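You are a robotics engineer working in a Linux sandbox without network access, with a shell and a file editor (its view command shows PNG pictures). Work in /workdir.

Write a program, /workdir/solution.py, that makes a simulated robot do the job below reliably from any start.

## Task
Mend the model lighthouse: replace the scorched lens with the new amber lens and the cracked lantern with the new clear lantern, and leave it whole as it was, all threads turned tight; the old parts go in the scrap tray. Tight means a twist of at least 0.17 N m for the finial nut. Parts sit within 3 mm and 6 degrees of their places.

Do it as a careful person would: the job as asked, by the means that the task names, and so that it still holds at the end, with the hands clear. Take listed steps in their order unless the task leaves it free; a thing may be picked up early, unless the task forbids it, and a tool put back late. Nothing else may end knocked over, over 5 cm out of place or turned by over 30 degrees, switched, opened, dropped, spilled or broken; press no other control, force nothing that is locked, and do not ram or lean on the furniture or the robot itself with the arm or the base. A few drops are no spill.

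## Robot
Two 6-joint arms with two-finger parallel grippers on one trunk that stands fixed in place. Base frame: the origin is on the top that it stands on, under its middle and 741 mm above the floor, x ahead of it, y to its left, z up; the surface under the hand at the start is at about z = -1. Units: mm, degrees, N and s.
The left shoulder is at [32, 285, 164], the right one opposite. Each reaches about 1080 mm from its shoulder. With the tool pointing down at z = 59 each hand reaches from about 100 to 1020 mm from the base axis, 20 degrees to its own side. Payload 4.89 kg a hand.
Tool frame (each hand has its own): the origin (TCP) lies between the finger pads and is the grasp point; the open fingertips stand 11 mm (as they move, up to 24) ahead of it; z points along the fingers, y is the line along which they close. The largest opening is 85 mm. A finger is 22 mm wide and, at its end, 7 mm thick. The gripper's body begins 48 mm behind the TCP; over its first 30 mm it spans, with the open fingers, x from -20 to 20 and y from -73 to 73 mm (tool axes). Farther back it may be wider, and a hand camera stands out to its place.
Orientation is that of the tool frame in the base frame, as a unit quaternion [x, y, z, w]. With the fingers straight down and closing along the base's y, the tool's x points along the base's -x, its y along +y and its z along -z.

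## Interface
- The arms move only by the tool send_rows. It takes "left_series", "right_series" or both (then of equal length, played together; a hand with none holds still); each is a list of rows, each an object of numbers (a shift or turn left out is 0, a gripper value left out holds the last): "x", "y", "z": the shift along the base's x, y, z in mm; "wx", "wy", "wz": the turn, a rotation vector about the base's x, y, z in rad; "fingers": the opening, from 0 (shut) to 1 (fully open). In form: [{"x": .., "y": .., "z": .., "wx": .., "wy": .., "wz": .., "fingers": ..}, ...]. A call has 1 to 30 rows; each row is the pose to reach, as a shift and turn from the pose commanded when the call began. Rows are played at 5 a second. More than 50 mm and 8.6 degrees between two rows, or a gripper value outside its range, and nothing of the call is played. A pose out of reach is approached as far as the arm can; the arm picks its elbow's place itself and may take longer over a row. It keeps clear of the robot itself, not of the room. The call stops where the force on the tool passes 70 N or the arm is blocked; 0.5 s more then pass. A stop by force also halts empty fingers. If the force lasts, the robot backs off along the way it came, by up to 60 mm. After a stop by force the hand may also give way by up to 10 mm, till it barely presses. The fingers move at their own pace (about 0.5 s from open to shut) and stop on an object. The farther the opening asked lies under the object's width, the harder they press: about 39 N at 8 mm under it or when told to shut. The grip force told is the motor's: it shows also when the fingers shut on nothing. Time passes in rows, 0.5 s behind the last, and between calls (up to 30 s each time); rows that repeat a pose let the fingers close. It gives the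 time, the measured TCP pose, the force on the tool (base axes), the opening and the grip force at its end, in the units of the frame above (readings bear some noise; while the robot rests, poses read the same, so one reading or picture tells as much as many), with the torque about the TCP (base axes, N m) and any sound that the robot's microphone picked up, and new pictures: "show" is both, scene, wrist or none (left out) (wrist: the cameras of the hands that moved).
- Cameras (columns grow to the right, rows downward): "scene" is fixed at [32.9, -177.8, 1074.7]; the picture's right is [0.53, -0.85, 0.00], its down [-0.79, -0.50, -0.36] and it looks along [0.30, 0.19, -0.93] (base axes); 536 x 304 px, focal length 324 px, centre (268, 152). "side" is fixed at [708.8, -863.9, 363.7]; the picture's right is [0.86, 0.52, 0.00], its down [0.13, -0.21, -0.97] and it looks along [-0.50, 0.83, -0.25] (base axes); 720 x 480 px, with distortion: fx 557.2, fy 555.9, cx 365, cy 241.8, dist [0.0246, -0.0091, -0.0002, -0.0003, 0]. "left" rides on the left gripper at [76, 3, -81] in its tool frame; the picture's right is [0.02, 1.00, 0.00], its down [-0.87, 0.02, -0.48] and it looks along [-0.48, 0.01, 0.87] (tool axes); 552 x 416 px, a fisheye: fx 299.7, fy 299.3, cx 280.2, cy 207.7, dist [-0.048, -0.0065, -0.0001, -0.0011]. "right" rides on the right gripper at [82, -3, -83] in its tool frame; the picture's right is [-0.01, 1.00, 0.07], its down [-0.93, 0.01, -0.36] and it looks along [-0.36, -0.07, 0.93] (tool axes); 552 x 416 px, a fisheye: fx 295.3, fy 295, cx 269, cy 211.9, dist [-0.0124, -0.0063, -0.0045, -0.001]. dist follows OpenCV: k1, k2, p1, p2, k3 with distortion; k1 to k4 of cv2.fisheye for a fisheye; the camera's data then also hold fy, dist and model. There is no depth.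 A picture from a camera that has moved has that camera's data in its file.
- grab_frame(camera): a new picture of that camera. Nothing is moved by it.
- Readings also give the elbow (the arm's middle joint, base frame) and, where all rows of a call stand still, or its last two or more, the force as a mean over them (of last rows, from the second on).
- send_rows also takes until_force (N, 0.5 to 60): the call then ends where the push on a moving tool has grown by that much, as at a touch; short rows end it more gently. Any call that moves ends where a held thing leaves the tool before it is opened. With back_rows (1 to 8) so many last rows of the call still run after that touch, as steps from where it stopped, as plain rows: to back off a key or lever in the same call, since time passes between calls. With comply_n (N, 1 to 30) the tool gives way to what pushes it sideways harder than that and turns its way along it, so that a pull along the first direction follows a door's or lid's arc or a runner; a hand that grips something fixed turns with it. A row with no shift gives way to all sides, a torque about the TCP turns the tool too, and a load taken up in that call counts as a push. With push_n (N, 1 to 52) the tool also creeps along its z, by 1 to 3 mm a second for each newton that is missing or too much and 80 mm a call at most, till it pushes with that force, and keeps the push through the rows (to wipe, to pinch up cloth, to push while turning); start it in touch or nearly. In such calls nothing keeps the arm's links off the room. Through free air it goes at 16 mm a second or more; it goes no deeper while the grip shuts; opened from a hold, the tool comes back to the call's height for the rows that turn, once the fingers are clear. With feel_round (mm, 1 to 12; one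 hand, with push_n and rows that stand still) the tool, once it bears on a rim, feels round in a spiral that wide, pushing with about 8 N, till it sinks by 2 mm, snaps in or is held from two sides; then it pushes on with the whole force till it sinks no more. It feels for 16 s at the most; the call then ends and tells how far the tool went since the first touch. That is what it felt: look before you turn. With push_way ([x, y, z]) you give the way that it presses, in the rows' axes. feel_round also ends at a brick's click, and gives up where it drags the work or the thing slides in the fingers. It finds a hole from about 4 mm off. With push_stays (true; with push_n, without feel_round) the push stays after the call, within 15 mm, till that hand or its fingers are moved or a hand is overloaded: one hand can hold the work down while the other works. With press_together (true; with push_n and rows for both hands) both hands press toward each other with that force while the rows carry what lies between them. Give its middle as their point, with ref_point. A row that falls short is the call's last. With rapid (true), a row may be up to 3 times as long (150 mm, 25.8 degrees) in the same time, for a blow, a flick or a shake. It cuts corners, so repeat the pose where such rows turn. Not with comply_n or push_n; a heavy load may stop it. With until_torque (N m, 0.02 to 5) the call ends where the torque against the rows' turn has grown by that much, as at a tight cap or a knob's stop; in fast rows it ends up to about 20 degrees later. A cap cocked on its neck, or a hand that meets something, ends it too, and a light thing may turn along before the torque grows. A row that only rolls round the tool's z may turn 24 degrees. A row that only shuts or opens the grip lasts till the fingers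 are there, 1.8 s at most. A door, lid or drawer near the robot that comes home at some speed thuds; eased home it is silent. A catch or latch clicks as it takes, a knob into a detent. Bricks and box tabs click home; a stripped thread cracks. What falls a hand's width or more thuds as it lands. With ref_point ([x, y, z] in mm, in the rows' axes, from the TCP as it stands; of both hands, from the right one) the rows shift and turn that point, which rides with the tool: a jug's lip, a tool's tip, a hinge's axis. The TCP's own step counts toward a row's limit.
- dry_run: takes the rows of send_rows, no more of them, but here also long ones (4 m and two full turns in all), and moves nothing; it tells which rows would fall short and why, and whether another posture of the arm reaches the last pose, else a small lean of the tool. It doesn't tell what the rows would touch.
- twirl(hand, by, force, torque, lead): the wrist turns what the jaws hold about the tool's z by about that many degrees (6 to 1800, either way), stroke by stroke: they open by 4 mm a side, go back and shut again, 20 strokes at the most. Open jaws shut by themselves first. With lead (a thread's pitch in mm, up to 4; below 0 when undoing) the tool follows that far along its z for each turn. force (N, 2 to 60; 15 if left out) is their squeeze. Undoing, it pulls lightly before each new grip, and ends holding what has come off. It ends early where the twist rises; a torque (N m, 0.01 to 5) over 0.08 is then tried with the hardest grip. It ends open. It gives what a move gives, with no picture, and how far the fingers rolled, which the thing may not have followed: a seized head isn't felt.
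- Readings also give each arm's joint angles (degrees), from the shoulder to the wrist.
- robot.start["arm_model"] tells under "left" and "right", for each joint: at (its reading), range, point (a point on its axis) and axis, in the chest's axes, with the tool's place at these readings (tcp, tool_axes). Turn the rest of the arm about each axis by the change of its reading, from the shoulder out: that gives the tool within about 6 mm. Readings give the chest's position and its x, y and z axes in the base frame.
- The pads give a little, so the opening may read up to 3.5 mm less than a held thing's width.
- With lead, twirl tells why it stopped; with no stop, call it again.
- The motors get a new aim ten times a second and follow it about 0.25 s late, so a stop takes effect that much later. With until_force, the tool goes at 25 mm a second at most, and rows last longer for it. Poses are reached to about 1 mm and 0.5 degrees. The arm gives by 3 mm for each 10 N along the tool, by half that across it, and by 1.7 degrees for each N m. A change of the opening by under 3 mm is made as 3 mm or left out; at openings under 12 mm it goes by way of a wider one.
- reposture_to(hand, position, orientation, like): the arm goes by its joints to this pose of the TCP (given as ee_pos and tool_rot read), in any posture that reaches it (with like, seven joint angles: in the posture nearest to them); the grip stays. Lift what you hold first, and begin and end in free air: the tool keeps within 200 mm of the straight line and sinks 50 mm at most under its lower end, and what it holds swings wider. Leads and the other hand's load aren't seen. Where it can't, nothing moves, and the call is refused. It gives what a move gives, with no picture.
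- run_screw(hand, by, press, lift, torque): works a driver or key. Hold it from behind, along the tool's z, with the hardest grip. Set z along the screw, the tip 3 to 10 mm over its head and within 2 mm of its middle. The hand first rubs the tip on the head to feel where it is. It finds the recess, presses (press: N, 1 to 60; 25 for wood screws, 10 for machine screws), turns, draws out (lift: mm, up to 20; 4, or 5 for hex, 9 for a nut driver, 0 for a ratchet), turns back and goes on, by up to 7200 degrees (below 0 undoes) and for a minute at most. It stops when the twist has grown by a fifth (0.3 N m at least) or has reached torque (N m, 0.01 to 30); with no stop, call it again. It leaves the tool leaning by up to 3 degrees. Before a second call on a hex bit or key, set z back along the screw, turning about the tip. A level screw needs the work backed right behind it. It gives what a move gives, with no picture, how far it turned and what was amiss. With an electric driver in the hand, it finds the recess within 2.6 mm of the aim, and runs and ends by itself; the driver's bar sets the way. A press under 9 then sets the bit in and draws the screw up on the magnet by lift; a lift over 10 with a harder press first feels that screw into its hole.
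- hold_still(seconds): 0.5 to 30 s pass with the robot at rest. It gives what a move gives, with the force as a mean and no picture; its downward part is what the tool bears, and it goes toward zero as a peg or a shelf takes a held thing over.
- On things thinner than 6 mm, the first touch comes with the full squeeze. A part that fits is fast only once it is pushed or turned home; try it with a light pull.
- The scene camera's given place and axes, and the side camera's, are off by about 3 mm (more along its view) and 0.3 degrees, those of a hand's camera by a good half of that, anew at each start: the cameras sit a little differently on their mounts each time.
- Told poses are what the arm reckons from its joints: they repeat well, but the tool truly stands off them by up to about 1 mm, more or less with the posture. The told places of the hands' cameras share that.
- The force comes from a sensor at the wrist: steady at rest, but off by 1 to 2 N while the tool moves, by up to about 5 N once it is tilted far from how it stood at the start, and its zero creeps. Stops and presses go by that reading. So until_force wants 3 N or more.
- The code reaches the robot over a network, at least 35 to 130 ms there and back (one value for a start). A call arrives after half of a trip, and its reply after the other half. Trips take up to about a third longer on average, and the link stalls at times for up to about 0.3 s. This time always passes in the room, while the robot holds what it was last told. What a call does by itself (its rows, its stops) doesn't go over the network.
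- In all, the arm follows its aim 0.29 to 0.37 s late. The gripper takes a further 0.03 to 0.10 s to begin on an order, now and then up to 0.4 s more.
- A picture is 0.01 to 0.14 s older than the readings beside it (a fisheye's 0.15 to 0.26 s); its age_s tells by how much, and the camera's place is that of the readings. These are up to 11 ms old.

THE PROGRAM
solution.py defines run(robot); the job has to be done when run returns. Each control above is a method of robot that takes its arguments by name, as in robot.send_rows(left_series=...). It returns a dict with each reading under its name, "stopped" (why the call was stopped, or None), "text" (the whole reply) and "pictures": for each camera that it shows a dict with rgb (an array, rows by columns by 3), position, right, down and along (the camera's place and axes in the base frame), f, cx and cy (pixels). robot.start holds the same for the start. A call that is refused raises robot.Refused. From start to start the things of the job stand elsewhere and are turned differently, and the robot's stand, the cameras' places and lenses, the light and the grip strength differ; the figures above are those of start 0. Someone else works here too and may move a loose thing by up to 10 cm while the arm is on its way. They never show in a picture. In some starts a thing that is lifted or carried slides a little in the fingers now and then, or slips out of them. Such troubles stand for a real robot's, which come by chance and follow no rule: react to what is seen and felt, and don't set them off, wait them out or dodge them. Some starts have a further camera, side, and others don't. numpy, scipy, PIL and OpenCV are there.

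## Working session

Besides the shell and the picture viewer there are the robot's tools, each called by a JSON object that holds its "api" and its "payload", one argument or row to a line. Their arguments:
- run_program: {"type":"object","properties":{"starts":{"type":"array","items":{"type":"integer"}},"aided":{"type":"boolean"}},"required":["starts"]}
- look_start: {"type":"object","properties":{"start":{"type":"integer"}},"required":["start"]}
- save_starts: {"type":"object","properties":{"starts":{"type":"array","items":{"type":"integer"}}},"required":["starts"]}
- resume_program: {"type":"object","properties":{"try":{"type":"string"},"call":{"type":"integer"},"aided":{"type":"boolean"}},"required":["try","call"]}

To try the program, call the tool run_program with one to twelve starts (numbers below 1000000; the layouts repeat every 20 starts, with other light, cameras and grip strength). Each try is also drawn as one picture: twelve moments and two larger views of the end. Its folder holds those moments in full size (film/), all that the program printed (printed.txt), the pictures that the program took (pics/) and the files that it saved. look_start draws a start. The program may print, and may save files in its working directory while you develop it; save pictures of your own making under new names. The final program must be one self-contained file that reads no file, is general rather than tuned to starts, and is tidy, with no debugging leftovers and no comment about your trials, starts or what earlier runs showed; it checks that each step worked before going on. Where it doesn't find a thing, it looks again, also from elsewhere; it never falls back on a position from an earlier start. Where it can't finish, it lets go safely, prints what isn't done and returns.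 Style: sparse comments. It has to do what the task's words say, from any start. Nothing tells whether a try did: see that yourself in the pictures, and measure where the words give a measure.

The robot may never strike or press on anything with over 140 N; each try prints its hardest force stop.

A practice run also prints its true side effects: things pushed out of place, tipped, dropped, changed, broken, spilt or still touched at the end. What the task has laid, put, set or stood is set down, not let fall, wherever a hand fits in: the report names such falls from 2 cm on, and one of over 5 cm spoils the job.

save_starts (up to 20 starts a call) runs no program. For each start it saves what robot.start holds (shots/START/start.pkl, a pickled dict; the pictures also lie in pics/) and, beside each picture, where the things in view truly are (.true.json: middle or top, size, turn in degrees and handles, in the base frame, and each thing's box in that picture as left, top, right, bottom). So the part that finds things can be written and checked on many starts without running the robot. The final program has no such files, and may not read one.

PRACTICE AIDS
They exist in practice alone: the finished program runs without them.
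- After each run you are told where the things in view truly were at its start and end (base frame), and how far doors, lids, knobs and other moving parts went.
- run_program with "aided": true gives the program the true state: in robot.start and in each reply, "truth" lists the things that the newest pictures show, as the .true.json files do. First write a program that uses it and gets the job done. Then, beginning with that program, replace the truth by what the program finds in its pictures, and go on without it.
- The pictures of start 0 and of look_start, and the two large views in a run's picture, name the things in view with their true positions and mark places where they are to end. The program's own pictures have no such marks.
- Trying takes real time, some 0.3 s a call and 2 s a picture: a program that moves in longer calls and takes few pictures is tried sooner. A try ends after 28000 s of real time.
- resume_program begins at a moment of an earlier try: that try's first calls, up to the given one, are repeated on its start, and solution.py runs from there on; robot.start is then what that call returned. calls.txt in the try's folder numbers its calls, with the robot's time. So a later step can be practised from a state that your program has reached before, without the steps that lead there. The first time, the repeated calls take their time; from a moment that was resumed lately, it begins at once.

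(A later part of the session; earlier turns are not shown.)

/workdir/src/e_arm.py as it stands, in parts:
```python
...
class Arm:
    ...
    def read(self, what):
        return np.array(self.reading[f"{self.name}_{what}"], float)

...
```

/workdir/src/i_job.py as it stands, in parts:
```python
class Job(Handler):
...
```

```bash
cd /workdir && cat src/i_job.py
```

```text
class Job(Handler):
    THREAD_PITCH = 1.0
    SNUG, TIGHT, WELL_TIGHT = 0.07, 0.19, 0.26
    DRAG_PER_NEWTON = 0.001

    def __init__(self, robot):
        super().__init__(robot)
        self.mishaps = (Trouble, robot.Refused)
        self.steadying = False
        self.idle_push = self.idle_twist = 0.0

    def steady_tower(self):
        """Takes the tower by its gallery with the other hand, from the side."""
        bench, helper = self.bench, self.other_arm
        self.withdraw()
        self.arm.stand_by()
        self.steadying = True
        helper.stand_by()
        grips = [Pose(bench.gallery.point(7) - 7 * pointing(yaw, 60).apply(UP), yaw, 60, 85)
                 for yaw in heading_of(bench.gallery.foot - helper.base) - helper.side * np.arange(15, 80, 15)]
        for grip in sorted(grips, key=lambda grip: bench.in_the_way(grip, helper.wrist(grip))):
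            short = grip.tcp - 65 * grip.rotation.apply(UP)
            way = [(at_height(short, 330), pointing(k * grip.yaw, k * grip.pitch)) for k in (0.3, 0.6, 1)]
            if helper.reaches(way + [(short, grip.rotation), (grip.tcp, grip.rotation)]):
                helper.go(at_height(short, 330), grip.yaw, grip.pitch, grip.width)
                helper.go(short, grip.yaw, grip.pitch)
                helper.go(grip.tcp, grip.yaw, grip.pitch, **GENTLY)
                helper.settle(grip.tcp, grip.rotation, 1.0)
                helper.fingers(2 * GALLERY.radius * bench.gallery.scale - 6)
                if helper.squeeze < 8:
                    raise Trouble("the other hand missed the tower")
                return
        raise Trouble("the other hand does not reach the tower")

    def leave_tower(self):
        helper = self.other_arm
        self.arm.stand_by()
        helper.fingers(85)
        helper.shift(-65 * helper.rotation.apply(UP), step=10)
        helper.retire()
        self.steadying = False

    def see_nut(self):
        """Brings the open hand over the tower; gives the view and how far the nut stands over its seat."""
        bench = self.bench
        view = self.find_tower(60, opening=bench.width(bench.nut) + 16)
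        seated = bench.seated(bench.nut)
        body = fit_height(seated, [view], (0, 3, 6))
        if body.match < 0.42:
            bench.lose(bench.nut)
            raise Trouble("the nut is not on the rod")
        return view, max(body.foot[2] - seated.foot[2], 0)

    def nut_grip_point(self, rise):
        return self.grip_point(self.bench.nut, self.bench.seated(self.bench.nut).foot + np.clip(rise, 0, 7) * UP)

    def gripped_nut(self):
        return Body(NUT, self.arm.tcp - self.grip_point(self.bench.nut, 0), self.bench.gallery.scale)

    def reach_for_nut(self):
        view, rise = self.see_nut()
        self.lower_round(self.bench.nut, self.nut_grip_point(rise))
        if not self.spot_tower([view, self.look()], 3):
            raise Trouble("the lighthouse has moved")
        return rise

    def grip_nut(self, rise, way):
        """Takes the nut anew, with the wrist wound back for a stroke one way (1 tightens)."""
        arm, nut = self.arm, self.bench.nut
        if arm.squeeze > 8:
            self.let_go(self.load if self.held else self.gripped_nut())
            self.spot_tower([arm.look()], 5)
        self.held = None
        tcp = self.nut_grip_point(rise)
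        if abs(arm.angles[1]) > 1 or apart(arm.tcp, tcp) > 3:
            arm.go(tcp)
        arm.roll(self.stroke_left(-way), rise=tcp[2] - arm.tcp[2])
        if abs(arm.tcp[2] - tcp[2]) > 1.5:
            arm.go(tcp)
        arm.settle(tcp, pointing(arm.yaw), 0.7)
        self.idle_push, self.idle_twist = arm.push, arm.twist
        self.shut_on(nut, self.bench.width(nut))

    def stroke_left(self, way):
        return self.arm.yaw - self.arm.middle_yaw(self.arm.tcp) + way * Arm.WRIST_RANGE

    def spin(self, rise, way):
        """Runs the nut along its thread for one stroke; gives how high it should then stand and whether it bound."""
        self.grip_nut(rise, way)
        arm, begun = self.arm, self.arm.yaw
        bound = arm.roll(self.stroke_left(way), step=12 if way > 0 else 18, push_n=10, until_torque=self.SNUG)
        bound = bound or way * (arm.twist - self.idle_twist) > self.SNUG
        arm.press(self.idle_push)
        return rise + (arm.yaw - begun) / 360 * self.THREAD_PITCH, bound

    def wrench(self, rise, way, *ends):
        """Turns the nut in small steps, bearing down unless the tower is held; gives the twists felt."""
        arm, twists = self.arm, []
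        self.grip_nut(rise, way)
        push = 2 if self.steadying else np.clip(0.45 * arm.squeeze, 15, 30)
        arm.press(self.idle_push + push)
        while len(twists) < (20 if self.steadying else 10) and not (twists and any(end(twists) for end in ends)):
            arm.roll(way * (3 if way > 0 and twists and twists[-1] > 0.2 else 5))
            twists.append(way * (arm.twist - self.idle_twist) - self.DRAG_PER_NEWTON * push)
        arm.press(self.idle_push + 2)
        return twists

    def wrench_steadied(self, way, end):
        self.steady_tower()
        twists = self.wrench(self.reach_for_nut(), way, end)
        self.withdraw()
        return twists

    def loosen(self, rise):
        def loose(twists):
            return len(twists) > 2 and max(twists[-2:]) < 0.05

        def slipping(twists):
            return len(twists) > 3 and twists[-1] > 0.85 * max(twists)

        if self.wrench(rise, -1, loose, slipping)[-1] > self.SNUG:
            if self.wrench_steadied(-1, loose)[-1] > self.SNUG:
                raise Trouble("the nut does not come loose")
            self.reach_for_nut()

    def tighten(self, rise):
        """Tells whether the nut has come to its seat."""
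        def tight(twists, enough=self.WELL_TIGHT):
            return np.convolve(twists, [0.5, 0.5]).max() > enough

        def slipping(twists):
            return len(twists) > 4 and twists[-1] < max(twists[:-3]) + 0.02

        twists = self.wrench(rise, 1, tight, slipping)
        if np.mean(twists[-2:]) < self.SNUG:
            return False
        if not tight(twists) and not tight(twists + self.wrench_steadied(1, tight), self.TIGHT):
            raise Trouble("the nut does not get tight")
        return True

    def comes_free(self):
        """Tries the gripped nut with a light pull."""
        start = self.arm.tcp[2]
        for _ in range(8):
            if self.arm.push < self.idle_push - 1.5:
                return False
            if self.arm.tcp[2] > start + 3:
                return True
            self.arm.shift(1.0 * UP)
        return False

    def unscrew(self):
        rise, bound = self.reach_for_nut(), False
        if rise < 2:
            self.loosen(rise)
        else:
            self.grip_nut(rise, -1)
        for _ in range(18):
            if rise > 4 and self.comes_free():
                return self.lift_off(self.bench.nut, fit_height(self.gripped_nut(), [self.arm.look()]))
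            if bound and rise < 2:
                self.loosen(rise)
            elif bound:
                # A nut that has caught at the start of the thread is run in before it is undone.
                rise, _ = self.spin(rise, 1)
            rise, bound = self.spin(rise, -1)
        raise Trouble("the nut does not come off")

    def screw_on(self):
        bench = self.bench
        rise = (self.load.foot - bench.seated(bench.nut).foot)[2] if self.held else self.reach_for_nut()
        for _ in range(18):
            rise, bound = self.spin(rise, 1)
            if bound and self.tighten(rise):
                return
        raise Trouble("the nut does not come to its seat")

    def take(self, part):
        """Gets a part into the hand: upright, unless it is scrap."""
        bench = self.bench
        if self.held is part:
            return
        if part in bench.stack:
            return self.unscrew() if part is bench.nut else self.take_off(part)
        for _ in range(7):
            if self.pick_up(part) or bench.is_scrap(part):
                return
            self.set_aside()
        raise Trouble(f"the {part.name} will not stand upright")

    def reaches_scrap(self, arm):
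        return apart(arm.base, self.bench.scrap.centre) > Arm.NEAREST - 5

    def park(self, part):
        self.employ(self.reaches_scrap)
        self.take(part)
        self.set_aside()

    def see_scrap_tray(self):
        bench = self.bench
        self.travel(at_height(bench.scrap.centre, bench.table + 240))
        if not bench.spot_scrap_tray([self.look()]) and not bench.spot_scrap_tray(list(islice(self.lookouts(), 3))):
            raise Trouble("the scrap tray is not to be seen")

    def discard(self, part):
        self.employ(self.reaches_scrap)
        self.take(part)
        self.see_scrap_tray()
        self.set_down(self.bench.scrap_spots(part, self.arm))

    def install(self, part):
        bench = self.bench
        self.take(part)
        self.put_on_rod(bench.lens.seat if part is bench.lantern else GALLERY.height, part.seat + 2.8)
        self.release()
        bench.stack.append(part)
        self.arm.shift(UP * (bench.gallery.point(GALLERY.height + 40) - self.arm.tcp)[2])
        if not self.recognise(part, bench.seated(part), [self.look()], 3):
            raise Trouble(f"the {part.name} does not sit in its place")

    def fasten(self, nut):
        if nut not in self.bench.stack:
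            self.take(nut)
            self.put_on_rod(GALLERY.height, GALLERY.height - 3)
            self.bench.stack.append(nut)
        self.screw_on()
        self.withdraw()
        if self.see_nut()[1] > 2.5:
            self.park(nut)
            raise Trouble("the nut is stuck above its seat")

    def check_scrap(self, part):
        views = islice(self.lookouts(), 3)
        if not part.body or all(slide(part.body, [view], 8).match < 0.3 for view in views):
            self.employ(self.reaches_scrap)
            self.see_scrap_tray()
            self.find(part)
        if self.bench.scrap.margin(part.body.middle) < 10:
            self.discard(part)

    def withdraw(self):
        """Takes the hands clear, with nothing in them but a part that is being carried."""
        arm = self.arm
        arm.rest()
        if self.held and not self.holding():
            self.held.body = self.held = None
        if not self.held and arm.squeeze > 8:
            self.let_go(self.gripped_nut())
        arm.shift(UP * max(250 - arm.tcp[2], 0), step=10)
        if self.steadying:
            self.leave_tower()

    def recover(self):
        """Empties the hand after a mishap and sees whether a lost part has dropped onto the rod."""
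        bench, part = self.bench, self.held
        self.withdraw()
        if self.held:
            self.set_aside()
        elif part and apart(self.arm.tcp, bench.gallery.foot) < 100:
            self.travel(bench.gallery.point(GALLERY.height + 60), opening=bench.width(part) + 16)
            views = [self.look()]
            seen = [self.recognise(part, bench.seated(part).moved(z * UP), views, 4) for z in (0, 6)]
            if any(body and body.match > 0.55 for body in seen):
                bench.stack.append(part)

    def attempt(self, step, *parts, tries=8):
        """Does a step, anew after each mishap; gives the last mishap if it never worked."""
        mishap = None
        for _ in range(tries):
            try:
                if mishap:
                    self.recover()
                return step(*parts)
            except self.mishaps as error:
                mishap = error
        return mishap

    def steps(self):
        bench = self.bench
        return [("find the lighthouse and the trays", self.survey),
                ("take off the finial nut", self.park, bench.nut),
                ("take off the roof", self.park, bench.roof),
                ("put the cracked lantern in the scrap tray", self.discard, bench.old_lantern),
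                ("put the scorched lens in the scrap tray", self.discard, bench.old_lens),
                ("fit the amber lens", self.install, bench.lens),
                ("fit the clear lantern", self.install, bench.lantern),
                ("put the roof back", self.install, bench.roof),
                ("screw the finial nut tight", self.fasten, bench.nut),
                ("check that the cracked lantern is in the tray", self.check_scrap, bench.old_lantern),
                ("check that the scorched lens is in the tray", self.check_scrap, bench.old_lens)]


def run(robot):
    job = Job(robot)
    steps = job.steps()
    for index, (_, *step) in enumerate(steps):
        mishap = job.attempt(*step)
        if mishap:
            job.attempt(job.recover, tries=3)
            print(f"Stopped: {mishap}. Not done: {'; '.join(name for name, *_ in steps[index:])}.")
            return
    print("The lighthouse is mended.")
```

```bash
cd /workdir && python - <<'E'
import cv2,numpy as np
ns=[58,65,84,94,108,120,131,142,152,164,175,186,196,208,218,228,239,251,263,273,284,295,308,316]
ims=[]
for n in ns:
    im=cv2.imread(f'runs/068_start103/pics/{n:03d}_left.png')
    im=im[120:400,140:420]
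    im=cv2.resize(im,(260,260))
    cv2.putText(im,str(n),(3,14),0,0.5,(0,255,255),1); ims.append(im)
cv2.imwrite('m103.png',np.vstack([np.hstack(ims[j:j+6]) for j in range(0,24,6)]))
E
for s in 100 104; do echo; echo == $s; awk '{d=$2-p; p=$2; if (d>4.5 && $4=="send_rows") printf "%s:%s(%.1f) ", $1,$2,d}' runs/068_start$s/calls.txt; ls runs/068_start$s/pics | grep png | sed 's/.png//; s/_left/L/; s/_right/R/' | tr '\n' ' '; done
```

```text
== 100
79:89.1(6.5) 88:104.1(5.3) 98:120.9(6.1) 107:135.6(5.0) 117:153.5(7.0) 138:187.0(8.6) 148:200.4(5.3) 160:219.1(6.2) 171:236.9(6.3) 185:258.3(6.5) 343:439.5(6.5) 490:588.7(9.8) 500:606.0(6.7) 510:627.2(8.7) 520:647.9(9.9) 529:666.1(8.5) 540:685.6(7.8) 549:701.5(6.3) 558:716.0(4.7) 000L 000R 000_scene 000_side 006R 010R 013R 021L 026L 030L 035L 039L 044L 048L 051L 055L 058L 062L 067L 088L 089L 098L 099L 109L 110L 121L 122L 132L 133L 146L 147L 158L 159L 168L 169L 181L 182L 194L 195L 207L 208L 224L 225L 232L 239L 245L 252L 256L 263L 270L 276L 281L 286L 291L 296L 303L 309L 315L 318L 323L 329L 336L 343L 347L 355L 358L 364L 365L 368L 369L 378L 381L 388L 391L 398L 402L 405L 408L 414L 415L 418L 419L 425L 428L 434L 437L 443L 447L 451L 454L 460L 461L 464L 469L 472L 479L 482L 488L 492L 495L 498L 504L 505L 508L 509L 519L 522L 530L 531L 541L 542L 552L 553L 562L 563L 572L 573L 582L 583L 593L 594L 603L 604L 611L 612L 630L 635L 639L 642L 
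== 104
77:94.3(7.0) 87:112.8(7.0) 98:131.1(5.8) 106:150.0(11.6) 125:180.2(10.1) 135:194.8(6.2) 145:213.0(7.0) 155:230.5(6.2) 173:263.5(10.8) 184:279.6(6.7) 205:315.5(10.8) 215:330.1(6.2) 228:352.2(7.8) 239:370.9(6.2) 403:566.9(6.6) 493:663.5(4.9) 550:724.2(6.8) 560:744.9(9.5) 571:766.0(8.8) 581:786.2(8.8) 591:805.4(8.0) 600:826.8(11.2) 000L 000R 000_scene 000_side 006R 010R 013R 021L 025L 029L 034L 038L 043L 047L 050L 054L 057L 061L 065L 085L 086L 098L 099L 110L 111L 122L 123L 134L 135L 143L 144L 156L 157L 167L 168L 179L 180L 189L 190L 199L 200L 210L 211L 223L 224L 234L 235L 245L 246L 257L 258L 271L 272L 284L 285L 292L 299L 305L 310L 313L 321L 327L 334L 340L 344L 350L 356L 362L 368L 374L 377L 383L 388L 395L 402L 406L 410L 413L 420L 421L 424L 425L 434L 437L 445L 453L 456L 462L 466L 469L 472L 478L 479L 483L 484L 489L 492L 499L 502L 508L 513L 516L 519L 525L 526L 529L 535L 538L 546L 549L 555L 559L 562L 565L 571L 572L 575L 576L 582L 585L 590L 594L 595L 605L 606L 615L 616L 627L 628L 638L 639L 647L 648L 657L 658L 665L 666L 681L 685L 689L 693L 
```

View /workdir/m103.png

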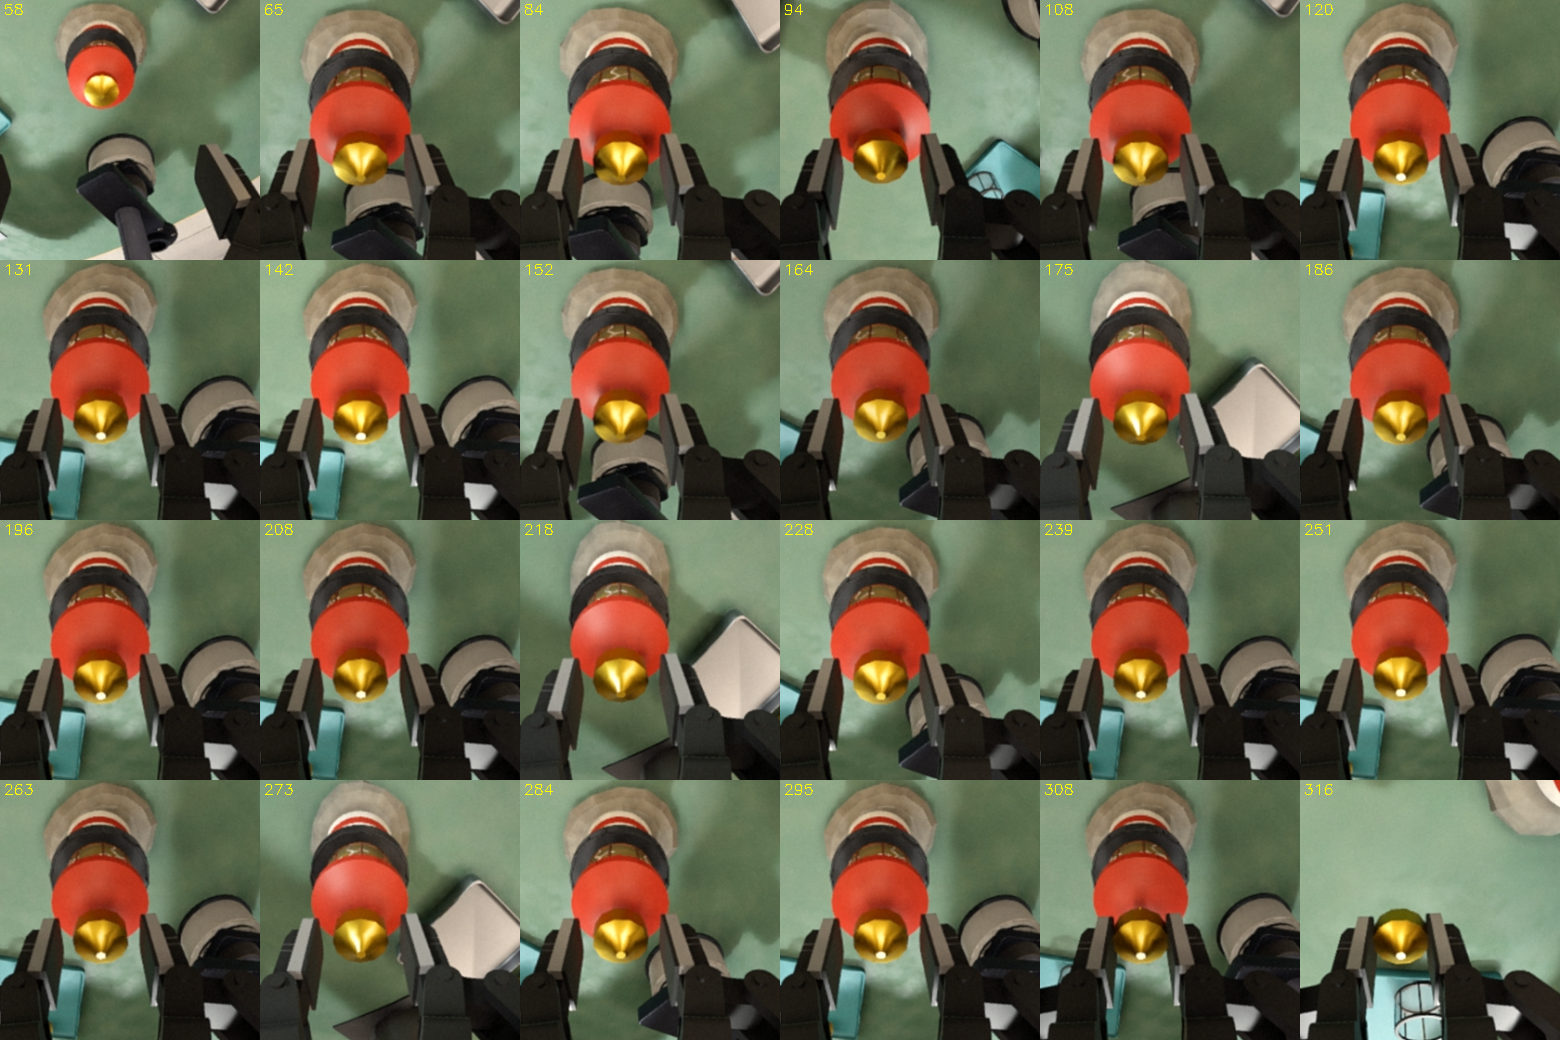

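```bash
cd /workdir && cp solution.py final_v1.py && cp -r src src_v4; cat mk.sh; cat harness.py 2>/dev/null || cat src/harness.py; ls; cat lg.sh
```

```text
#!/bin/bash
# mk.sh dev|final
cd /workdir; if [ "$1" = final ]; then cat src/*.py > solution.py; else cat src/*.py harness.py $2 > solution.py; fi; python3 -c "import solution"


# ---- development harness ----
import pickle, time, traceback, functools, inspect
np.set_printoptions(precision=2, suppress=True, linewidth=200)
NAMES={'finial nut':'finial nut','roof':'lantern roof','cracked lantern':'cracked lantern','scorched lens':'scorched lens','clear lantern':'clear lantern','amber lens':'amber lens'}
class H: log=[]; depth=0; n=0; clock=0; T={}; job=None; views=[]; notes=[]; states=[]
def say(*a): H.log.append(f'{H.n:4d} {H.clock:6.1f} '+'  '*H.depth+' '.join(str(x) for x in a))
def note(*a): say('!!',*a); H.notes.append(f'[{H.n}] '+' '.join(str(x) for x in a))
def short(x):
    if isinstance(x,Body): return f'B({x.foot} s{x.scale:.3f} t{x.tilt:.1f} m{x.match:.2f})'
    if isinstance(x,Part): return x.name
    if isinstance(x,Pose): return f'P({x.tcp} y{x.yaw:.0f} p{x.pitch:.0f} w{x.width:.0f} c{x.cost:.0f})'
    if isinstance(x,dict) or isinstance(x,list) and len(x)>13: return '.'
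    if isinstance(x,View): return f'V{x.id}'
    if isinstance(x,Tray): return f'Tray({x.centre[:2]},{x.heading})'
    if isinstance(x,(list,tuple)): return '['+','.join(short(y) for y in x[:12])+']'
    if isinstance(x,float): return f'{x:.2f}'
    if isinstance(x,np.ndarray): return str(x) if x.size<8 else f'arr{x.shape}'
    if callable(x) or inspect.isgenerator(x) or isinstance(x,Rotation): return '.'
    return str(x)
class Spy:
    def __init__(s,r): s.r=r; s.start=r.start; s.Refused=r.Refused
    def __getattr__(s,k):
        def call(**kw):
            r=getattr(s.r,k)(**kw); H.n+=1; H.clock=r.get('clock',H.clock)
            for t in r.get('truth') or []:
                if isinstance(t,dict) and 'centre' in t: H.T[t['name']]=dict(t,n=H.n)
            if k=='send_rows':
                h='left' if 'left_series' in kw else 'right'
                extra={q:v for q,v in r.items() if not q.startswith(('left_','right_','chest','stopped')) and 'joints allow' not in q and q not in('text','clock','pictures','truth','arm_model')}
                say('>',h[0],len(kw[h+'_series']),{q:v for q,v in kw.items() if 'series' not in q} or '',r[h+'_ee_pos'],'j7',r[h+'_joint angles'][6],'F',r[h+'_ft_force'],'Tz',r[h+'_torque'][2],'w',r[h+'_width'],'g',r[h+'_grip_force'],str(r['stopped'] or '')[:70],str(extra or '')[:150])
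            if r.get('heard'): note(r['heard'])
            if k=='dry_run' and 'would fall short' in r['text']: say('dry',r['text'][:130].replace('\n',' '))
            return r
        return call
def tru(name):
    t=H.T.get(name); return f"{name}@{t['n']} {t['centre']} z{t['foot_top_z']} yaw{t['yaw']} tilt{t['tilt']}" if t else ''
def trace(owner,name,quiet=False):
    f=owner[name] if isinstance(owner,dict) else getattr(owner,name)
    @functools.wraps(f)
    def g(*a,**k):
        args=a if isinstance(owner,dict) else a[1:]
        if not quiet: say(name,*[short(x) for x in args],k or '')
        H.depth+=1
        try: r=f(*a,**k)
        except Trouble as e:
            if not getattr(e,'told',0): e.told=1; note('TROUBLE in',name,':',e)
            raise
        finally: H.depth-=1
        if quiet: say(name,short(args[1]) if len(args)>1 else '','->',short(r))
        elif r is not None: say('<-',name,short(r))
        j=H.job
        if name in('note_load','check_load') and j.held:
            say('   load',short(j.load),'mid',j.load.middle,'in hand',j.in_hand.foot,tru(NAMES[j.held.name]))
            if name=='check_load' and (np.linalg.norm(j.in_hand.foot-H.ref.foot)>2.5): note('slid',j.held.name,j.in_hand.foot-H.ref.foot,'tilt %.1f m%.2f'%(180-j.in_hand.tilt,j.in_hand.match))
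            H.ref=j.in_hand
        if name in('calibrate','find_tower','screw_on','unscrew'): say('   tower',short(j.bench.gallery),'table %.1f'%j.bench.table,'mount',j.arm.mount,tru('lighthouse tower'),tru('finial nut'))
        if name=='touch_down' and j.held: say('   foot over gallery %.2f over table %.2f'%((j.load.foot[2]-j.bench.gallery.foot[2])/j.bench.gallery.scale,j.load.foot[2]-j.bench.table)); H.touch=getattr(H,'touch',0)+1
        return r
    if isinstance(owner,dict): owner[name]=g
    else: setattr(owner,name,g)
for cls in Job.__mro__[:-1]:
  for n,f in list(vars(cls).items()):
    if inspect.isfunction(f) and not n.startswith('_') and not inspect.isgeneratorfunction(f) and n not in('look','grip_point','holding','upright_at','tcp_to_lay','aimed','layings','nut_grip_point','gripped_nut','laying_pose','grasps','ranked','gets_to','stroke_left','reaches_scrap','steps','attempt'): trace(cls,n)
for n in('fit','slide','find_tray','coloured'): trace(globals(),n,True)
def mute(n):
    f=getattr(Bench,n)
    def g(s,*a):
        k=len(H.log); r=f(s,*a); del H.log[k:]; say(n,short(list(a)),'->',short(r),tru(NAMES[a[0].name])); return r
    setattr(Bench,n,g)
mute('likeliest'); mute('sightings')
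_fh=fit_height
def fit_height(*a):
    k=len(H.log); r=_fh(*a); del H.log[k:]; say('fit_height',short(r)); return r
_cl=Job.check_load
def cl(s):
    k=len(H.log); _cl(s)
    if len(H.log)>k+20: del H.log[k+3:-9]
Job.check_load=cl
def carry_on(robot,run_name,call,lost=None,steps=1):
    job=Job(robot); S=[s for s in pickle.load(open(f'/workdir/runs/{run_name}/states.pkl','rb')) if s[0]<=call]; restore(job,S[-1][3])
    V=[v for v in pickle.load(open(f'/workdir/runs/{run_name}/views.pkl','rb')) if v[0]<=call]
    for v in V:
        job.arm=job.arms[v[1]=='left']; job.arm.mount,job.arm.ground=v[3],v[4]; job.arm.calibrated=bool(v[3].any())
    todo=job.steps()[len(S)-1:][:steps]; part=todo[0][2]
    if part in job.bench.stack: job.bench.stack.remove(part)
    part.body=None if lost is None else Body(part.shape,job.bench.floor(np.array([*lost,0.])),job.bench.gallery.scale)
    for name,*step in todo: note(name,'->',job.attempt(*step,tries=3))
    note(tru(NAMES[part.name]))
_fingers=Arm.fingers
def fingers(s,o):
    z,w=s.tcp[2],s.opening; r=_fingers(s,o)
    if o>w+5 and s.tcp[2]<z-1.5: note('cling %.1f'%(z-s.tcp[2]))
    return r
Arm.fingers=fingers
trace(Arm,'touch_down')
_look=Arm.look
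def look(s,*a,**k):
    v=_look(s,*a,**k); v.id=H.n; H.views.append((H.n,s.name,(v.hand[0],v.hand[1].as_quat(),*v.hand[2:]),v.mount,v.ground,{k:t for k,t in H.T.items() if t['n']==H.n})); return v
Arm.look=look
_rod=Job.put_on_rod
def rod(s,*a):
    H.touch=0; n=s.held.name
    try: return _rod(s,*a)
    finally:
        if H.touch>2: note('pecks',n,H.touch-1)
Job.put_on_rod=rod
_wrench=Job.wrench
def wrench(s,rise,way,*a):
    r=_wrench(s,rise,way,*a); note('+-'[way<0]+'H'*s.steadying,'g%.0f'%s.arm.squeeze,*['%.0f'%(100*t) for t in r]); return r
Job.wrench=wrench
_clings=Job.clings
def clings(s,*a):
    r=_clings(s,*a)
    if r: note('clings',a[1])
    return r
Job.clings=clings
_attempt=Job.attempt
def attempt(s,step,*a,**k):
    H.states.append((H.n,step.__name__,a and a[0].name,snap(s))); return _attempt(s,step,*a,**k)
Job.attempt=attempt
def flat(b): return b and (b.foot,b.scale,b.rotation.as_quat(),b.match)
def unflat(shape,f): return f and Body(shape,f[0],f[1],Rotation.from_quat(f[2]),f[3])
def snap(j):
    b=j.bench
    return dict(arm=j.arms.index(j.arm),arms=[(a.mount,a.ground,a.calibrated) for a in j.arms],gallery=flat(b.gallery),parts=[flat(p.body) for p in b.parts],
                stack=[b.parts.index(p) for p in b.stack],trays=[t and (t.centre,t.heading) for t in (b.scrap,b.spares)],clutter=None if b.clutter is None else np.packbits(b.clutter>0))
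def restore(j,d):
    b=j.bench; j.arm=j.arms[d['arm']]
    for a,x in zip(j.arms,d['arms']): a.mount,a.ground,a.calibrated=x
    b.gallery=unflat(GALLERY,d['gallery']); b.stack=[b.parts[k] for k in d['stack']]
    for p,f in zip(b.parts,d['parts']): p.body=unflat(p.shape,f)
    b.scrap,b.spares=[t and Tray(*t) for t in d['trays']]
    b.clutter=ndimage.distance_transform_edt(np.unpackbits(d['clutter'])[:CELLS[...,0].size].reshape(CELLS.shape[:2]))*CELL
_init=Job.__init__
def init(s,r): H.job=s; _init(s,r)
Job.__init__=init
_run=run
def run(robot):
    t0=time.process_time()
    try: _run(Spy(robot))
    except Exception: note(traceback.format_exc()[-500:])
    finally:
        open('log.txt','w').write('\n'.join(H.log)+'\n'); pickle.dump(H.views,open('views.pkl','wb')); pickle.dump(H.states,open('states.pkl','wb'))
        print('\n'.join(H.notes[:25])); print('cpu %.0f'%(time.process_time()-t0))
base.py
c1.py
cam.py
crops.py
dv.py
e1.py
e10.py
e2.py
e3.py
e4.py
e5.py
e6.py
e7.py
e8.py
e9.py
ed.py
elev.py
final_v1.py
harness.py
lg.sh
lint.py
m103.png
mk.sh
mont.py
pecks.py
pics
probe_head.py
runs
shots
solution.py
src
src_v1
src_v2
src_v3
src_v4
start0
summ.py
t1.py
t10.py
t11.py
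t12.pkl
t12.py
t13.py
t14.py
t15.py
t16.py
t17.py
t18.py
t19.pkl
t19.py
t2.py
t20.py
t21.py
t22.py
t23.pkl
t23.py
t24.py
t25.py
t26.py
t3.py
t4.py
t5.py
t6.py
t7.py
t8.py
t9.py
tw.py
v
x1.py
x_drops.py
x_dry.py
x_force.py
x_help.py
x_jam.py
x_on.py
x_stuck.py
x_undo.py
yaws.py
#!/bin/bash
# lg.sh RUN from to [width]
awk -v a=$2 -v b=$3 '$1>=a && $1<=b' runs/$1*/log.txt | grep -v layings | sed 's/  */ /g; s/,\[0. 0. 0. 0. 0. 0.\]\]//' | cut -d' ' -f2,4- | cut -c1-${4:-170} | head -${5:-90}
```

```bash
cd /workdir && cat src/e_arm.py
```

```text
class Trouble(Exception):
    """A step did not work."""


@dataclass(frozen=True, eq=False)
class Pose:
    """A pose of the hand, with the width it grips, how much speaks against it and the pose to follow."""

    tcp: np.ndarray
    yaw: float
    pitch: float
    width: float
    cost: float = 0.0
    then: "Pose" = None

    @property
    def rotation(self):
        return pointing(self.yaw, self.pitch)

    @property
    def outline(self):
        """Points on the opened fingers, the gripper's body and the camera."""
        half, tip = self.width / 2 + 7, tip_reach(self.width + 14)
        hand = [(x, y, z) for x in (-11, 0, 11) for y, z in ((half, tip), (half + 8, tip), (half + 16, tip - 25))]
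        hand += [(x, y, z) for x in (-20, 20) for y, z in ((max(half + 30, 64), tip - 55), (74, -70))]
        hand += [(-40, 0, -80), (-35, 25, -80), (60, 25, -60), (85, 0, -60), (110, 25, -60)]
        return self.tcp + self.rotation.apply(np.vstack([hand, np.multiply(hand, [1, -1, 1])]))


class Arm:
    WRIST_RANGE, NEAREST = 168, 272

    def __init__(self, robot, name):
        self.robot, self.name, self.reading = robot, name, robot.start
        self.side = 1 if name == "left" else -1
        self.base = np.add(robot.start["chest position"], robot.start["arm_model"][name]["point"][0])
        self.mount = np.zeros(6)
        self.ground = None
        self.calibrated = self.resting = False

    def read(self, what):
        return np.array(self.reading[f"{self.name}_{what}"], float)

    @property
    def tcp(self):
        return self.read("ee_pos")

    @property
    def rotation(self):
        return Rotation.from_quat(self.read("tool_rot"))

    @property
    def opening(self):
        return float(self.read("width"))

    @property
    def squeeze(self):
        return float(self.read("grip_force"))

    @property
    def push(self):
        return self.read("ft_force")[2]

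    @property
    def twist(self):
        return self.read("torque")[2]

    @property
    def angles(self):
        """Yaw (unwrapped by the joints), pitch and roll of the tool."""
        joints = self.read("joint angles")
        rough = self.side * (joints[6] - joints[0])
        yaw, roll, pitch = (self.rotation * TOOL_DOWN.inv()).as_euler("ZXY", degrees=True)
        return np.array([rough + wrapped(yaw - rough), -pitch, roll])

    @property
    def yaw(self):
        return self.angles[0]

    def middle_yaw(self, point):
        """The yaw at a point with the last joint in the middle of its range."""
        x, y = (point - self.base)[:2]
        return np.degrees(np.arctan2(y, x) + self.side * np.arcsin(min(134 / np.hypot(x, y), 1)))

    def nearest_yaw(self, point, yaw, spare=0):
        middle, span = self.middle_yaw(point), self.WRIST_RANGE - spare
        return np.clip(yaw, middle - span, middle + span)

    def yaws(self, point, step=10, through=None):
        middle = self.middle_yaw(point)
        yaws = (middle if through is None else through) + np.arange(-720, 720, step)
        return yaws[np.abs(yaws - middle) < self.WRIST_RANGE - 2]

    def wrist(self, pose):
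        """Points along the wrist and the end of the forearm."""
        along = pose.rotation.apply(UP)
        third = pose.tcp - 242 * along
        out, left, _ = turn(UP, self.middle_yaw(third)).as_matrix().T
        second = third - 100 * unit(np.cross(along, left))
        first = second + 127 * self.side * left
        return np.array([third + 120 * along, third + 60 * along, third, (third + second) / 2, second,
                         (second + first) / 2, first, first - 90 * out + 60 * UP])

    def rows(self, poses, opening=None):
        rows, last = [], np.zeros(3)
        for position, rotation in poses:
            spin = (rotation * self.rotation.inv()).as_rotvec()
            last = spin - 2 * np.pi * unit(spin) if spin @ last < -1 else spin
            row = dict(zip(("x", "y", "z", "wx", "wy", "wz"), np.r_[position - self.tcp, last].tolist()))
            rows.append(row if opening is None else dict(row, fingers=min(opening / 85, 1)))
        return {f"{self.name}_series": rows}

    def send(self, poses, opening=None, **stops):
        self.reading = self.robot.send_rows(**self.rows(poses, opening), **stops)
        self.resting = False
        return bool(self.reading["stopped"])

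    def rest(self):
        """Lets the arm come to rest, so that its readings and pictures agree."""
        if not self.resting:
            self.reading, self.resting = self.robot.hold_still(seconds=0.5), True

    def reaches(self, poses):
        return "would fall short" not in self.robot.dry_run(**self.rows(poses))["text"]

    def glide(self, position, yaw=None, pitch=0.0, opening=None, step=40, slack=8, **stops):
        """Goes straight to a pose; tells whether something stopped it."""
        goal = np.array([self.yaw if yaw is None else yaw, pitch, 0])
        count = int(max(np.linalg.norm(position - self.tcp) / step, np.linalg.norm(goal - self.angles) / 8)) + 1
        for left in range(count, 0, -30):
            start, angles, poses = self.tcp, self.angles, []
            for share in np.arange(1, min(left, 30) + 1) / left:
                a = angles + share * (goal - angles)
                rotation = Rotation.from_euler("ZXY", [a[0], a[2], -a[1]], degrees=True) * TOOL_DOWN
                poses.append((start + share * (position - start), rotation))
            if self.send(poses, opening, **stops) or np.linalg.norm(self.tcp - poses[-1][0]) > slack:
                return True
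        return False

    def go(self, position, yaw=None, pitch=0.0, opening=None, **manner):
        if self.glide(np.asarray(position, float), yaw, pitch, opening, **manner):
            raise Trouble(f"the {self.name} arm did not get to {np.round(position)}")

    def shift(self, by, step=20, **stops):
        """Moves without turning; tells whether something stopped it."""
        count = min(int(np.ceil(np.linalg.norm(by) / step)), 30)
        poses = [(self.tcp + by * (k + 1) / count, self.rotation) for k in range(count)]
        return count > 0 and self.send(poses, **stops)

    def settle(self, position, rotation, tolerance=0.5):
        """Takes out what is left of the error across the level."""
        self.rest()
        for gain in (1.0, 0.8, 0.6, 0.5):
            miss = (rotation * self.rotation.inv()).as_rotvec()
            if apart(position, self.tcp) < tolerance and np.degrees(np.linalg.norm(miss[:2])) < 0.4:
                break
            shift = at_height(position - self.tcp, 0)
            self.send([(self.tcp + gain * shift, Rotation.from_rotvec(gain * at_height(miss, 0)) * self.rotation)])

    def roll(self, degrees, rise=0.0, step=23, **stops):
        """Turns about the tool's axis, clockwise from above if positive."""
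        count = min(int(abs(degrees) / step) + 1, 30)
        shares = np.arange(1, count + 1) / count
        return self.send([(self.tcp + s * rise * UP, self.rotation * turn(UP, s * degrees)) for s in shares], **stops)

    def fingers(self, opening):
        self.send([(self.tcp, self.rotation)], opening)
        return self.opening

    def touch_down(self, depth):
        """Sinks gently by up to depth; tells whether it met something."""
        return self.shift(-depth * UP, step=2.0, until_force=4)

    def press(self, force):
        """Bears down on what it holds until the wrist reads this force."""
        for _ in range(4):
            if abs(self.push - force) < 1.5:
                break
            self.shift(UP * np.clip(0.4 * (self.push - force), -9, 9), step=3.0)

    def look(self, held=0.0):
        self.rest()
        picture = self.robot.grab_frame(camera=self.name)["pictures"][self.name]
        view = View(picture, (self.tcp, self.rotation, self.opening, held), self.mount, self.ground)
        self.ground = view.ground
        return view

    def stand_by(self):
        self.shift(UP * max(330 - self.tcp[2], 0), step=30)
        self.go([380, 240 * self.side, 500], 0)

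    def retire(self):
        self.stand_by()
        self.go([20, 240 * self.side, 520], -60 * self.side)
```

```bash
cd /workdir && python - <<'E'
import glob,re
for f in sorted(glob.glob('runs/0[4-6]*_start*/log.txt')):
    L=open(f).read().splitlines()
    out=[];cur=None
    for i,l in enumerate(L):
        m=re.search(r'^\s*\d+\s+[\d.]+\s+spin ([-\d.]+) (-?1)',l)
        if m: cur=(float(m.group(1)),int(m.group(2)))
        if cur and 'until_torque' in l:
            h=re.search(r'> (\w)',l).group(1); j7=re.search(r'j7 ([-\d.]+)',l).group(1); tz=re.search(r'Tz ([-\d.]+)',l).group(1)
            stopped=len(l.split(' g ')[1].split())>1
            out.append((cur[1],h,cur[0],j7,tz,stopped)); cur=None
    u=[o for o in out if o[0]<0]; t=[o for o in out if o[0]>0]
    if u: print(f.split('/')[1],u[0][1],'undo',len(u),'stops',[(o[2],o[3],o[4]) for o in u if o[5]],'| do',t and t[0][1],len(t),[(o[2],o[3],o[4]) for o in t if o[5]])
E
```

```text
060_start81 r undo 7 stops [] | do r 7 [(0.99, '-26.5', '-0.03')]
060_start82 r undo 7 stops [] | do r 7 [(0.56, '-59.1', '-0.09')]
060_start84 l undo 7 stops [] | do l 7 [(0.69, '100.4', '-0.04')]
060_start85 r undo 6 stops [] | do r 6 [(0.69, '-39.5', '-0.04')]
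060_start86 r undo 7 stops [] | do r 7 [(0.63, '-7.8', '-0.08')]
060_start87 r undo 7 stops [] | do r 7 [(0.3, '-33.2', '-0.02')]
060_start88 r undo 8 stops [] | do r 8 [(0.93, '137.6', '-0.11')]
060_start89 r undo 6 stops [] | do r 6 [(1.03, '-0.7', '-0.09')]
060_start90 r undo 8 stops [] | do r 8 [(0.59, '0.9', '-0.13')]
060_start91 r undo 7 stops [] | do r 7 [(0.75, '-49.4', '0.01')]
061_start92 r undo 7 stops [] | do r 7 [(0.5, '-49.0', '-0.07')]
061_start93 r undo 7 stops [] | do r 7 [(0.08, '-48.0', '-0.05')]
061_start94 r undo 7 stops [] | do [] 0 []
061_start95 r undo 7 stops [(1.01, '152.8', '0.05')] | do r 6 [(0.92, '-17.0', '-0.11')]
061_start96 r undo 8 stops [] | do l 8 [(0.77, '-113.8', '-0.06')]
061_start97 r undo 6 stops [] | do r 6 [(3.37, '-29.3', '-0.13')]
061_start98 r undo 8 stops [] | do r 8 [(0.97, '108.9', '-0.05')]
061_start99 r undo 8 stops [(0.95, '81.0', '0.01')] | do r 8 [(0.2, '-107.2', '-0.02')]
```

```bash
cd /workdir && cat > x_first.py <<'E'
_steps=Job.steps
Job.steps=lambda s:_steps(s)[:2]
E
./mk.sh dev x_first.py && ls runs | grep -E "^0(4[0-9]|5[0-9]|6)" | tr '\n' ' '; grep -E "until_torque|spin|wrench" runs/060_start84/log.txt | sed 's/  */ /g' | cut -c1-220 | head -40
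```

```text
040_start41 041_start41 042_start41 043_start46 043_start48 043_start50 043_start51 043_start52 043_start53 043_start54 043_start56 044_start40 044_start42 044_start43 044_start45 044_start47 044_start49 044_start55 044_start57 045_start42 046_start45 047_start42 048_start60 048_start62 048_start63 048_start64 048_start65 048_start66 048_start67 048_start69 048_start78 048_start79 049_start61 049_start68 049_start70 049_start71 049_start72 049_start73 050_start71 051_start73 052_start61 053_start72 054_start72 055_start61 056_start74 056_start75 056_start76 056_start77 056_start80 056_start83 057_start76 058_start76 059_start75 060_start81 060_start82 060_start84 060_start85 060_start86 060_start87 060_start88 060_start89 060_start90 060_start91 061_start92 061_start93 061_start94 061_start95 061_start96 061_start97 061_start98 061_start99 062_start94 063_start55 064_start84 065_start85 066_start85 067_start85 068_start100 068_start101 068_start102 068_start103 068_start104 068_start105 068_start106 068_start107 068_start108 068_start109  54 60.1 wrench 0.28 -1 . . 
 68 74.8 <- wrench [0.19,0.16,0.12,0.08,0.04,0.01]
 68 74.8 spin 0.28 -1 
 77 88.6 > l 19 {'push_n': 10, 'until_torque': 0.07} [329.6, -139.0, 183.7] j7 167.9 F [-1.6, 2.4, 10.9] Tz -0.03 w 25.1 g 79.0 
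 78 89.7 <- spin [1.21,False]
 78 89.7 spin 1.21 -1 
 86 104.5 > l 19 {'push_n': 10, 'until_torque': 0.07} [329.9, -138.6, 185.1] j7 167.8 F [-2.3, 1.7, 10.7] Tz -0.03 w 25.1 g 79.3 
 88 106.6 <- spin [2.14,False]
 88 106.6 spin 2.14 -1 
 96 121.6 > l 19 {'push_n': 10, 'until_torque': 0.07} [329.9, -138.6, 185.6] j7 167.8 F [-2.3, 2.3, 10.6] Tz -0.03 w 25.7 g 78.5 
 98 123.7 <- spin [3.08,False]
 98 123.7 spin 3.08 -1 
 106 138.3 > l 19 {'push_n': 10, 'until_torque': 0.07} [329.9, -138.4, 187.0] j7 167.7 F [-2.3, 2.3, 10.6] Tz -0.04 w 25.7 g 79.0 
 107 139.5 <- spin [4.01,False]
 108 140.4 spin 4.01 -1 
 116 156.7 > l 19 {'push_n': 10, 'until_torque': 0.07} [330.1, -138.4, 187.6] j7 167.9 F [-2.9, 1.8, 10.4] Tz -0.03 w 25.7 g 78.9 
 117 157.8 <- spin [4.94,False]
 118 158.8 spin 4.94 -1 
 127 174.5 > l 19 {'push_n': 10, 'until_torque': 0.07} [330.3, -140.2, 188.9] j7 167.5 F [-1.8, -0.8, 10.8] Tz -0.02 w 25.7 g 78.8 
 129 176.6 <- spin [5.87,False]
 130 177.6 spin 5.87 -1 
 139 194.1 > l 19 {'push_n': 10, 'until_torque': 0.07} [330.5, -140.4, 189.2] j7 167.6 F [-0.5, 0.6, 10.5] Tz -0.03 w 25.7 g 78.2 
 141 196.2 <- spin [6.81,False]
 426 497.8 spin 6.29 1 
 435 513.3 > l 28 {'push_n': 10, 'until_torque': 0.07} [330.6, -138.5, 188.2] j7 -167.6 F [-1.7, 2.0, 8.6] Tz 0.03 w 25.7 g 78.7 
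 437 515.4 <- spin [5.35,False]
 437 515.4 spin 5.35 1 
 449 537.2 > l 28 {'push_n': 10, 'until_torque': 0.07} [331.0, -139.0, 187.5] j7 -168.0 F [-1.4, 3.1, 9.7] Tz 0.03 w 25.7 g 79.0 
 451 539.3 <- spin [4.42,False]
 451 539.3 spin 4.42 1 
 459 557.6 > l 28 {'push_n': 10, 'until_torque': 0.07} [330.8, -139.1, 186.4] j7 -167.8 F [-2.2, 2.7, 8.2] Tz 0.03 w 25.7 g 78.9 
 461 559.7 <- spin [3.49,False]
 461 559.7 spin 3.49 1 
 470 579.1 > l 28 {'push_n': 10, 'until_torque': 0.07} [331.2, -139.2, 185.4] j7 -167.6 F [-3.4, 3.0, 10.0] Tz 0.03 w 25.7 g 78.4 
 471 580.2 <- spin [2.56,False]
 471 580.2 spin 2.56 1 
 480 598.9 > l 28 {'push_n': 10, 'until_torque': 0.07} [333.0, -140.7, 184.1] j7 -167.9 F [0.1, -2.2, 9.5] Tz 0.03 w 25.1 g 78.8 
 482 601.0 <- spin [1.62,False]
 482 601.0 spin 1.62 1 
 490 616.7 > l 28 {'push_n': 10, 'until_torque': 0.07} [331.8, -139.9, 183.1] j7 -167.9 F [-1.8, 2.7, 8.5] Tz 0.03 w 25.7 g 78.4 
```

{"api": "run_program", "payload": {
  "starts": [100,103,104],
  "aided": true
}}

```text
start 100: the program ran to its end; ended at 239 s after 176 calls; force stops 0; side effects: none; picture: runs/069_start100/film.png
truly, at the start (base frame, mm): lighthouse tower middle [178.0, -48.0, 77.0], turned -122.0 degrees; amber lens middle [208.0, 191.0, 15.0], turned 10.0 degrees; clear lantern middle [226.0, 132.0, 21.0], turned 160.0 degrees; lantern roof middle [177.0, -48.0, 135.0], turned -122.0 degrees; finial nut middle [177.0, -48.0, 156.0], turned -122.0 degrees; cracked lantern middle [177.0, -48.0, 107.0], turned -122.0 degrees; scrap tray top [297.0, -332.0, 3.0], turned -87.0 degrees; book middle [433.0, 56.0, 99.0], turned -73.0 degrees; scrap tray middle [297.0, -332.0, 11.0], turned -87.0 degrees; polishing cloth middle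 [361.0, -510.0, 17.0], its own corners [[441.0, -525.0, 0.0], [453.0, -450.0, 11.0], [252.0, -516.0, 0.0], [341.0, -627.0, 0.0]], 29% lying open
truly, at the end (base frame, mm): lighthouse tower middle [178.0, -49.0, 77.0], turned -120.0 degrees; amber lens middle [208.0, 191.0, 15.0], turned 10.0 degrees; clear lantern middle [226.0, 132.0, 21.0], turned 160.0 degrees; lantern roof middle [178.0, -49.0, 135.0], turned -120.0 degrees; finial nut middle [268.0, -153.0, 10.0], turned 81.0 degrees; cracked lantern middle [178.0, -49.0, 107.0], turned -120.0 degrees; scrap tray top [297.0, -332.0, 3.0], turned -87.0 degrees; scrap tray middle [297.0, -332.0, 11.0], turned -87.0 degrees; book middle [433.0, 56.0, 99.0], turned -73.0 degrees; spares tray middle [209.0, 172.0, 5.0], turned -87.0 degrees; polishing cloth middle [361.0, -510.0, 17.0], its own corners [[441.0, -525.0, 0.0], [453.0, -450.0, 11.0], [252.0, -516.0, 0.0], [341.0, -627.0, 0.0]], 29% lying open
The lighthouse is mended.
[70] - g79 21 17 14 9 5 2 2
[71] cling 1.6
cpu 4

start 103: the program ran to its end; ended at 296 s after 203 calls; force stops 0; side effects: none; picture: runs/069_start103/film.png
truly, at the start (base frame, mm): lighthouse tower middle [177.0, -85.0, 78.0], turned -128.0 degrees; amber lens middle [195.0, 238.0, 13.0], turned -17.0 degrees; clear lantern middle [220.0, 128.0, 18.0], turned -27.0 degrees; lantern roof middle [176.0, -85.0, 137.0], turned -128.0 degrees; finial nut middle [176.0, -85.0, 159.0], turned -128.0 degrees; cracked lantern middle [176.0, -85.0, 109.0], turned -128.0 degrees; scrap tray top [220.0, -284.0, 0.0], turned -73.0 degrees; water jug middle [468.0, -111.0, 101.0], turned -166.0 degrees; pen pot middle [482.0, -457.0, 45.0], turned 121.0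 degrees
truly, at the end (base frame, mm): lighthouse tower middle [176.0, -87.0, 78.0], turned -127.0 degrees; amber lens middle [195.0, 238.0, 13.0], turned -17.0 degrees; clear lantern middle [220.0, 128.0, 18.0], turned -27.0 degrees; lantern roof middle [175.0, -87.0, 137.0], turned -127.0 degrees; finial nut middle [265.0, 15.0, 8.0], turned 13.0 degrees; cracked lantern middle [175.0, -87.0, 109.0], turned -127.0 degrees; scrap tray top [220.0, -284.0, 0.0], turned -73.0 degrees; spares tray middle [212.0, 185.0, 2.0], turned -84.0 degrees; water jug middle [468.0, -111.0, 101.0], turned -166.0 degrees; scrap tray middle [220.0, -284.0, 9.0], turned -73.0 degrees; red t-shirt middle [342.0, 437.0, 38.0], its own corners (two of the hem, then the upper outer ends) [[343.0, 511.0, 2.0], [358.0, 425.0, 2.0], [238.0, 423.0, 1.0], [424.0, 490.0, 1.0]], the middle of its top edge [269.0, 365.0, 5.0], 16% lying open; shirt basket middle [333.0, 441.0, 26.0], turned 180.0 degrees
The lighthouse is mended.
[68] - g35 17 16 10 9 6 -1 -1
cpu 5

start 104: the program ran to its end; ended at 222 s after 159 calls; force stops 0; side effects: none; picture: runs/069_start104/film.png
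truly, at the start (base frame, mm): lighthouse tower middle [330.0, -138.0, 82.0], turned -81.0 degrees; amber lens middle [280.0, 131.0, 14.0], turned 128.0 degrees; clear lantern middle [272.0, 54.0, 20.0], turned 24.0 degrees; lantern roof middle [330.0, -139.0, 143.0], turned -81.0 degrees; finial nut middle [330.0, -139.0, 166.0], turned -81.0 degrees; cracked lantern middle [330.0, -139.0, 114.0], turned -81.0 degrees; scrap tray top [235.0, -377.0, 2.0], turned -88.0 degrees; small spray bottle middle [552.0, -33.0, 110.0], turned -141.0 degrees; polishing cloth middle [330.0, -568.0, 16.0], its own corners [[408.0, -591.0, -1.0], [428.0, -517.0, 10.0], [222.0, -562.0, -1.0], [298.0, -681.0, -1.0]], 29% lying open
truly, at the end (base frame, mm): lighthouse tower middle [330.0, -138.0, 82.0], turned -81.0 degrees; amber lens middle [280.0, 131.0, 14.0], turned 128.0 degrees; clear lantern middle [272.0, 54.0, 20.0], turned 24.0 degrees; lantern roof middle [330.0, -139.0, 143.0], turned -81.0 degrees; finial nut middle [224.0, -56.0, 10.0], turned 122.0 degrees; cracked lantern middle [330.0, -139.0, 114.0], turned -81.0 degrees; scrap tray top [235.0, -377.0, 2.0], turned -88.0 degrees; spares tray middle [268.0, 109.0, 3.0], turned -96.0 degrees; small spray bottle middle [552.0, -33.0, 110.0], turned -141.0 degrees; scrap tray middle [235.0, -377.0, 10.0], turned -88.0 degrees; folded red t-shirt middle [281.0, 294.0, -129.0], turned -83.0 degrees; stall tray middle [259.0, 292.0, -159.0], turned -84.0 degrees; folded red t-shirt middle [284.0, 298.0, -150.0], turned -85.0 degrees; red t-shirt middle [405.0, 352.0, 39.0], its own corners (two of the hem, then the upper outer ends) [[409.0, 425.0, 3.0], [421.0, 339.0, 3.0], [301.0, 341.0, 3.0], [489.0, 402.0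, 3.0]], the middle of its top edge [331.0, 283.0, 6.0], 16% lying open
The lighthouse is mended.
[68] - g33 22 16 15 10 6 2 2
cpu 4
```

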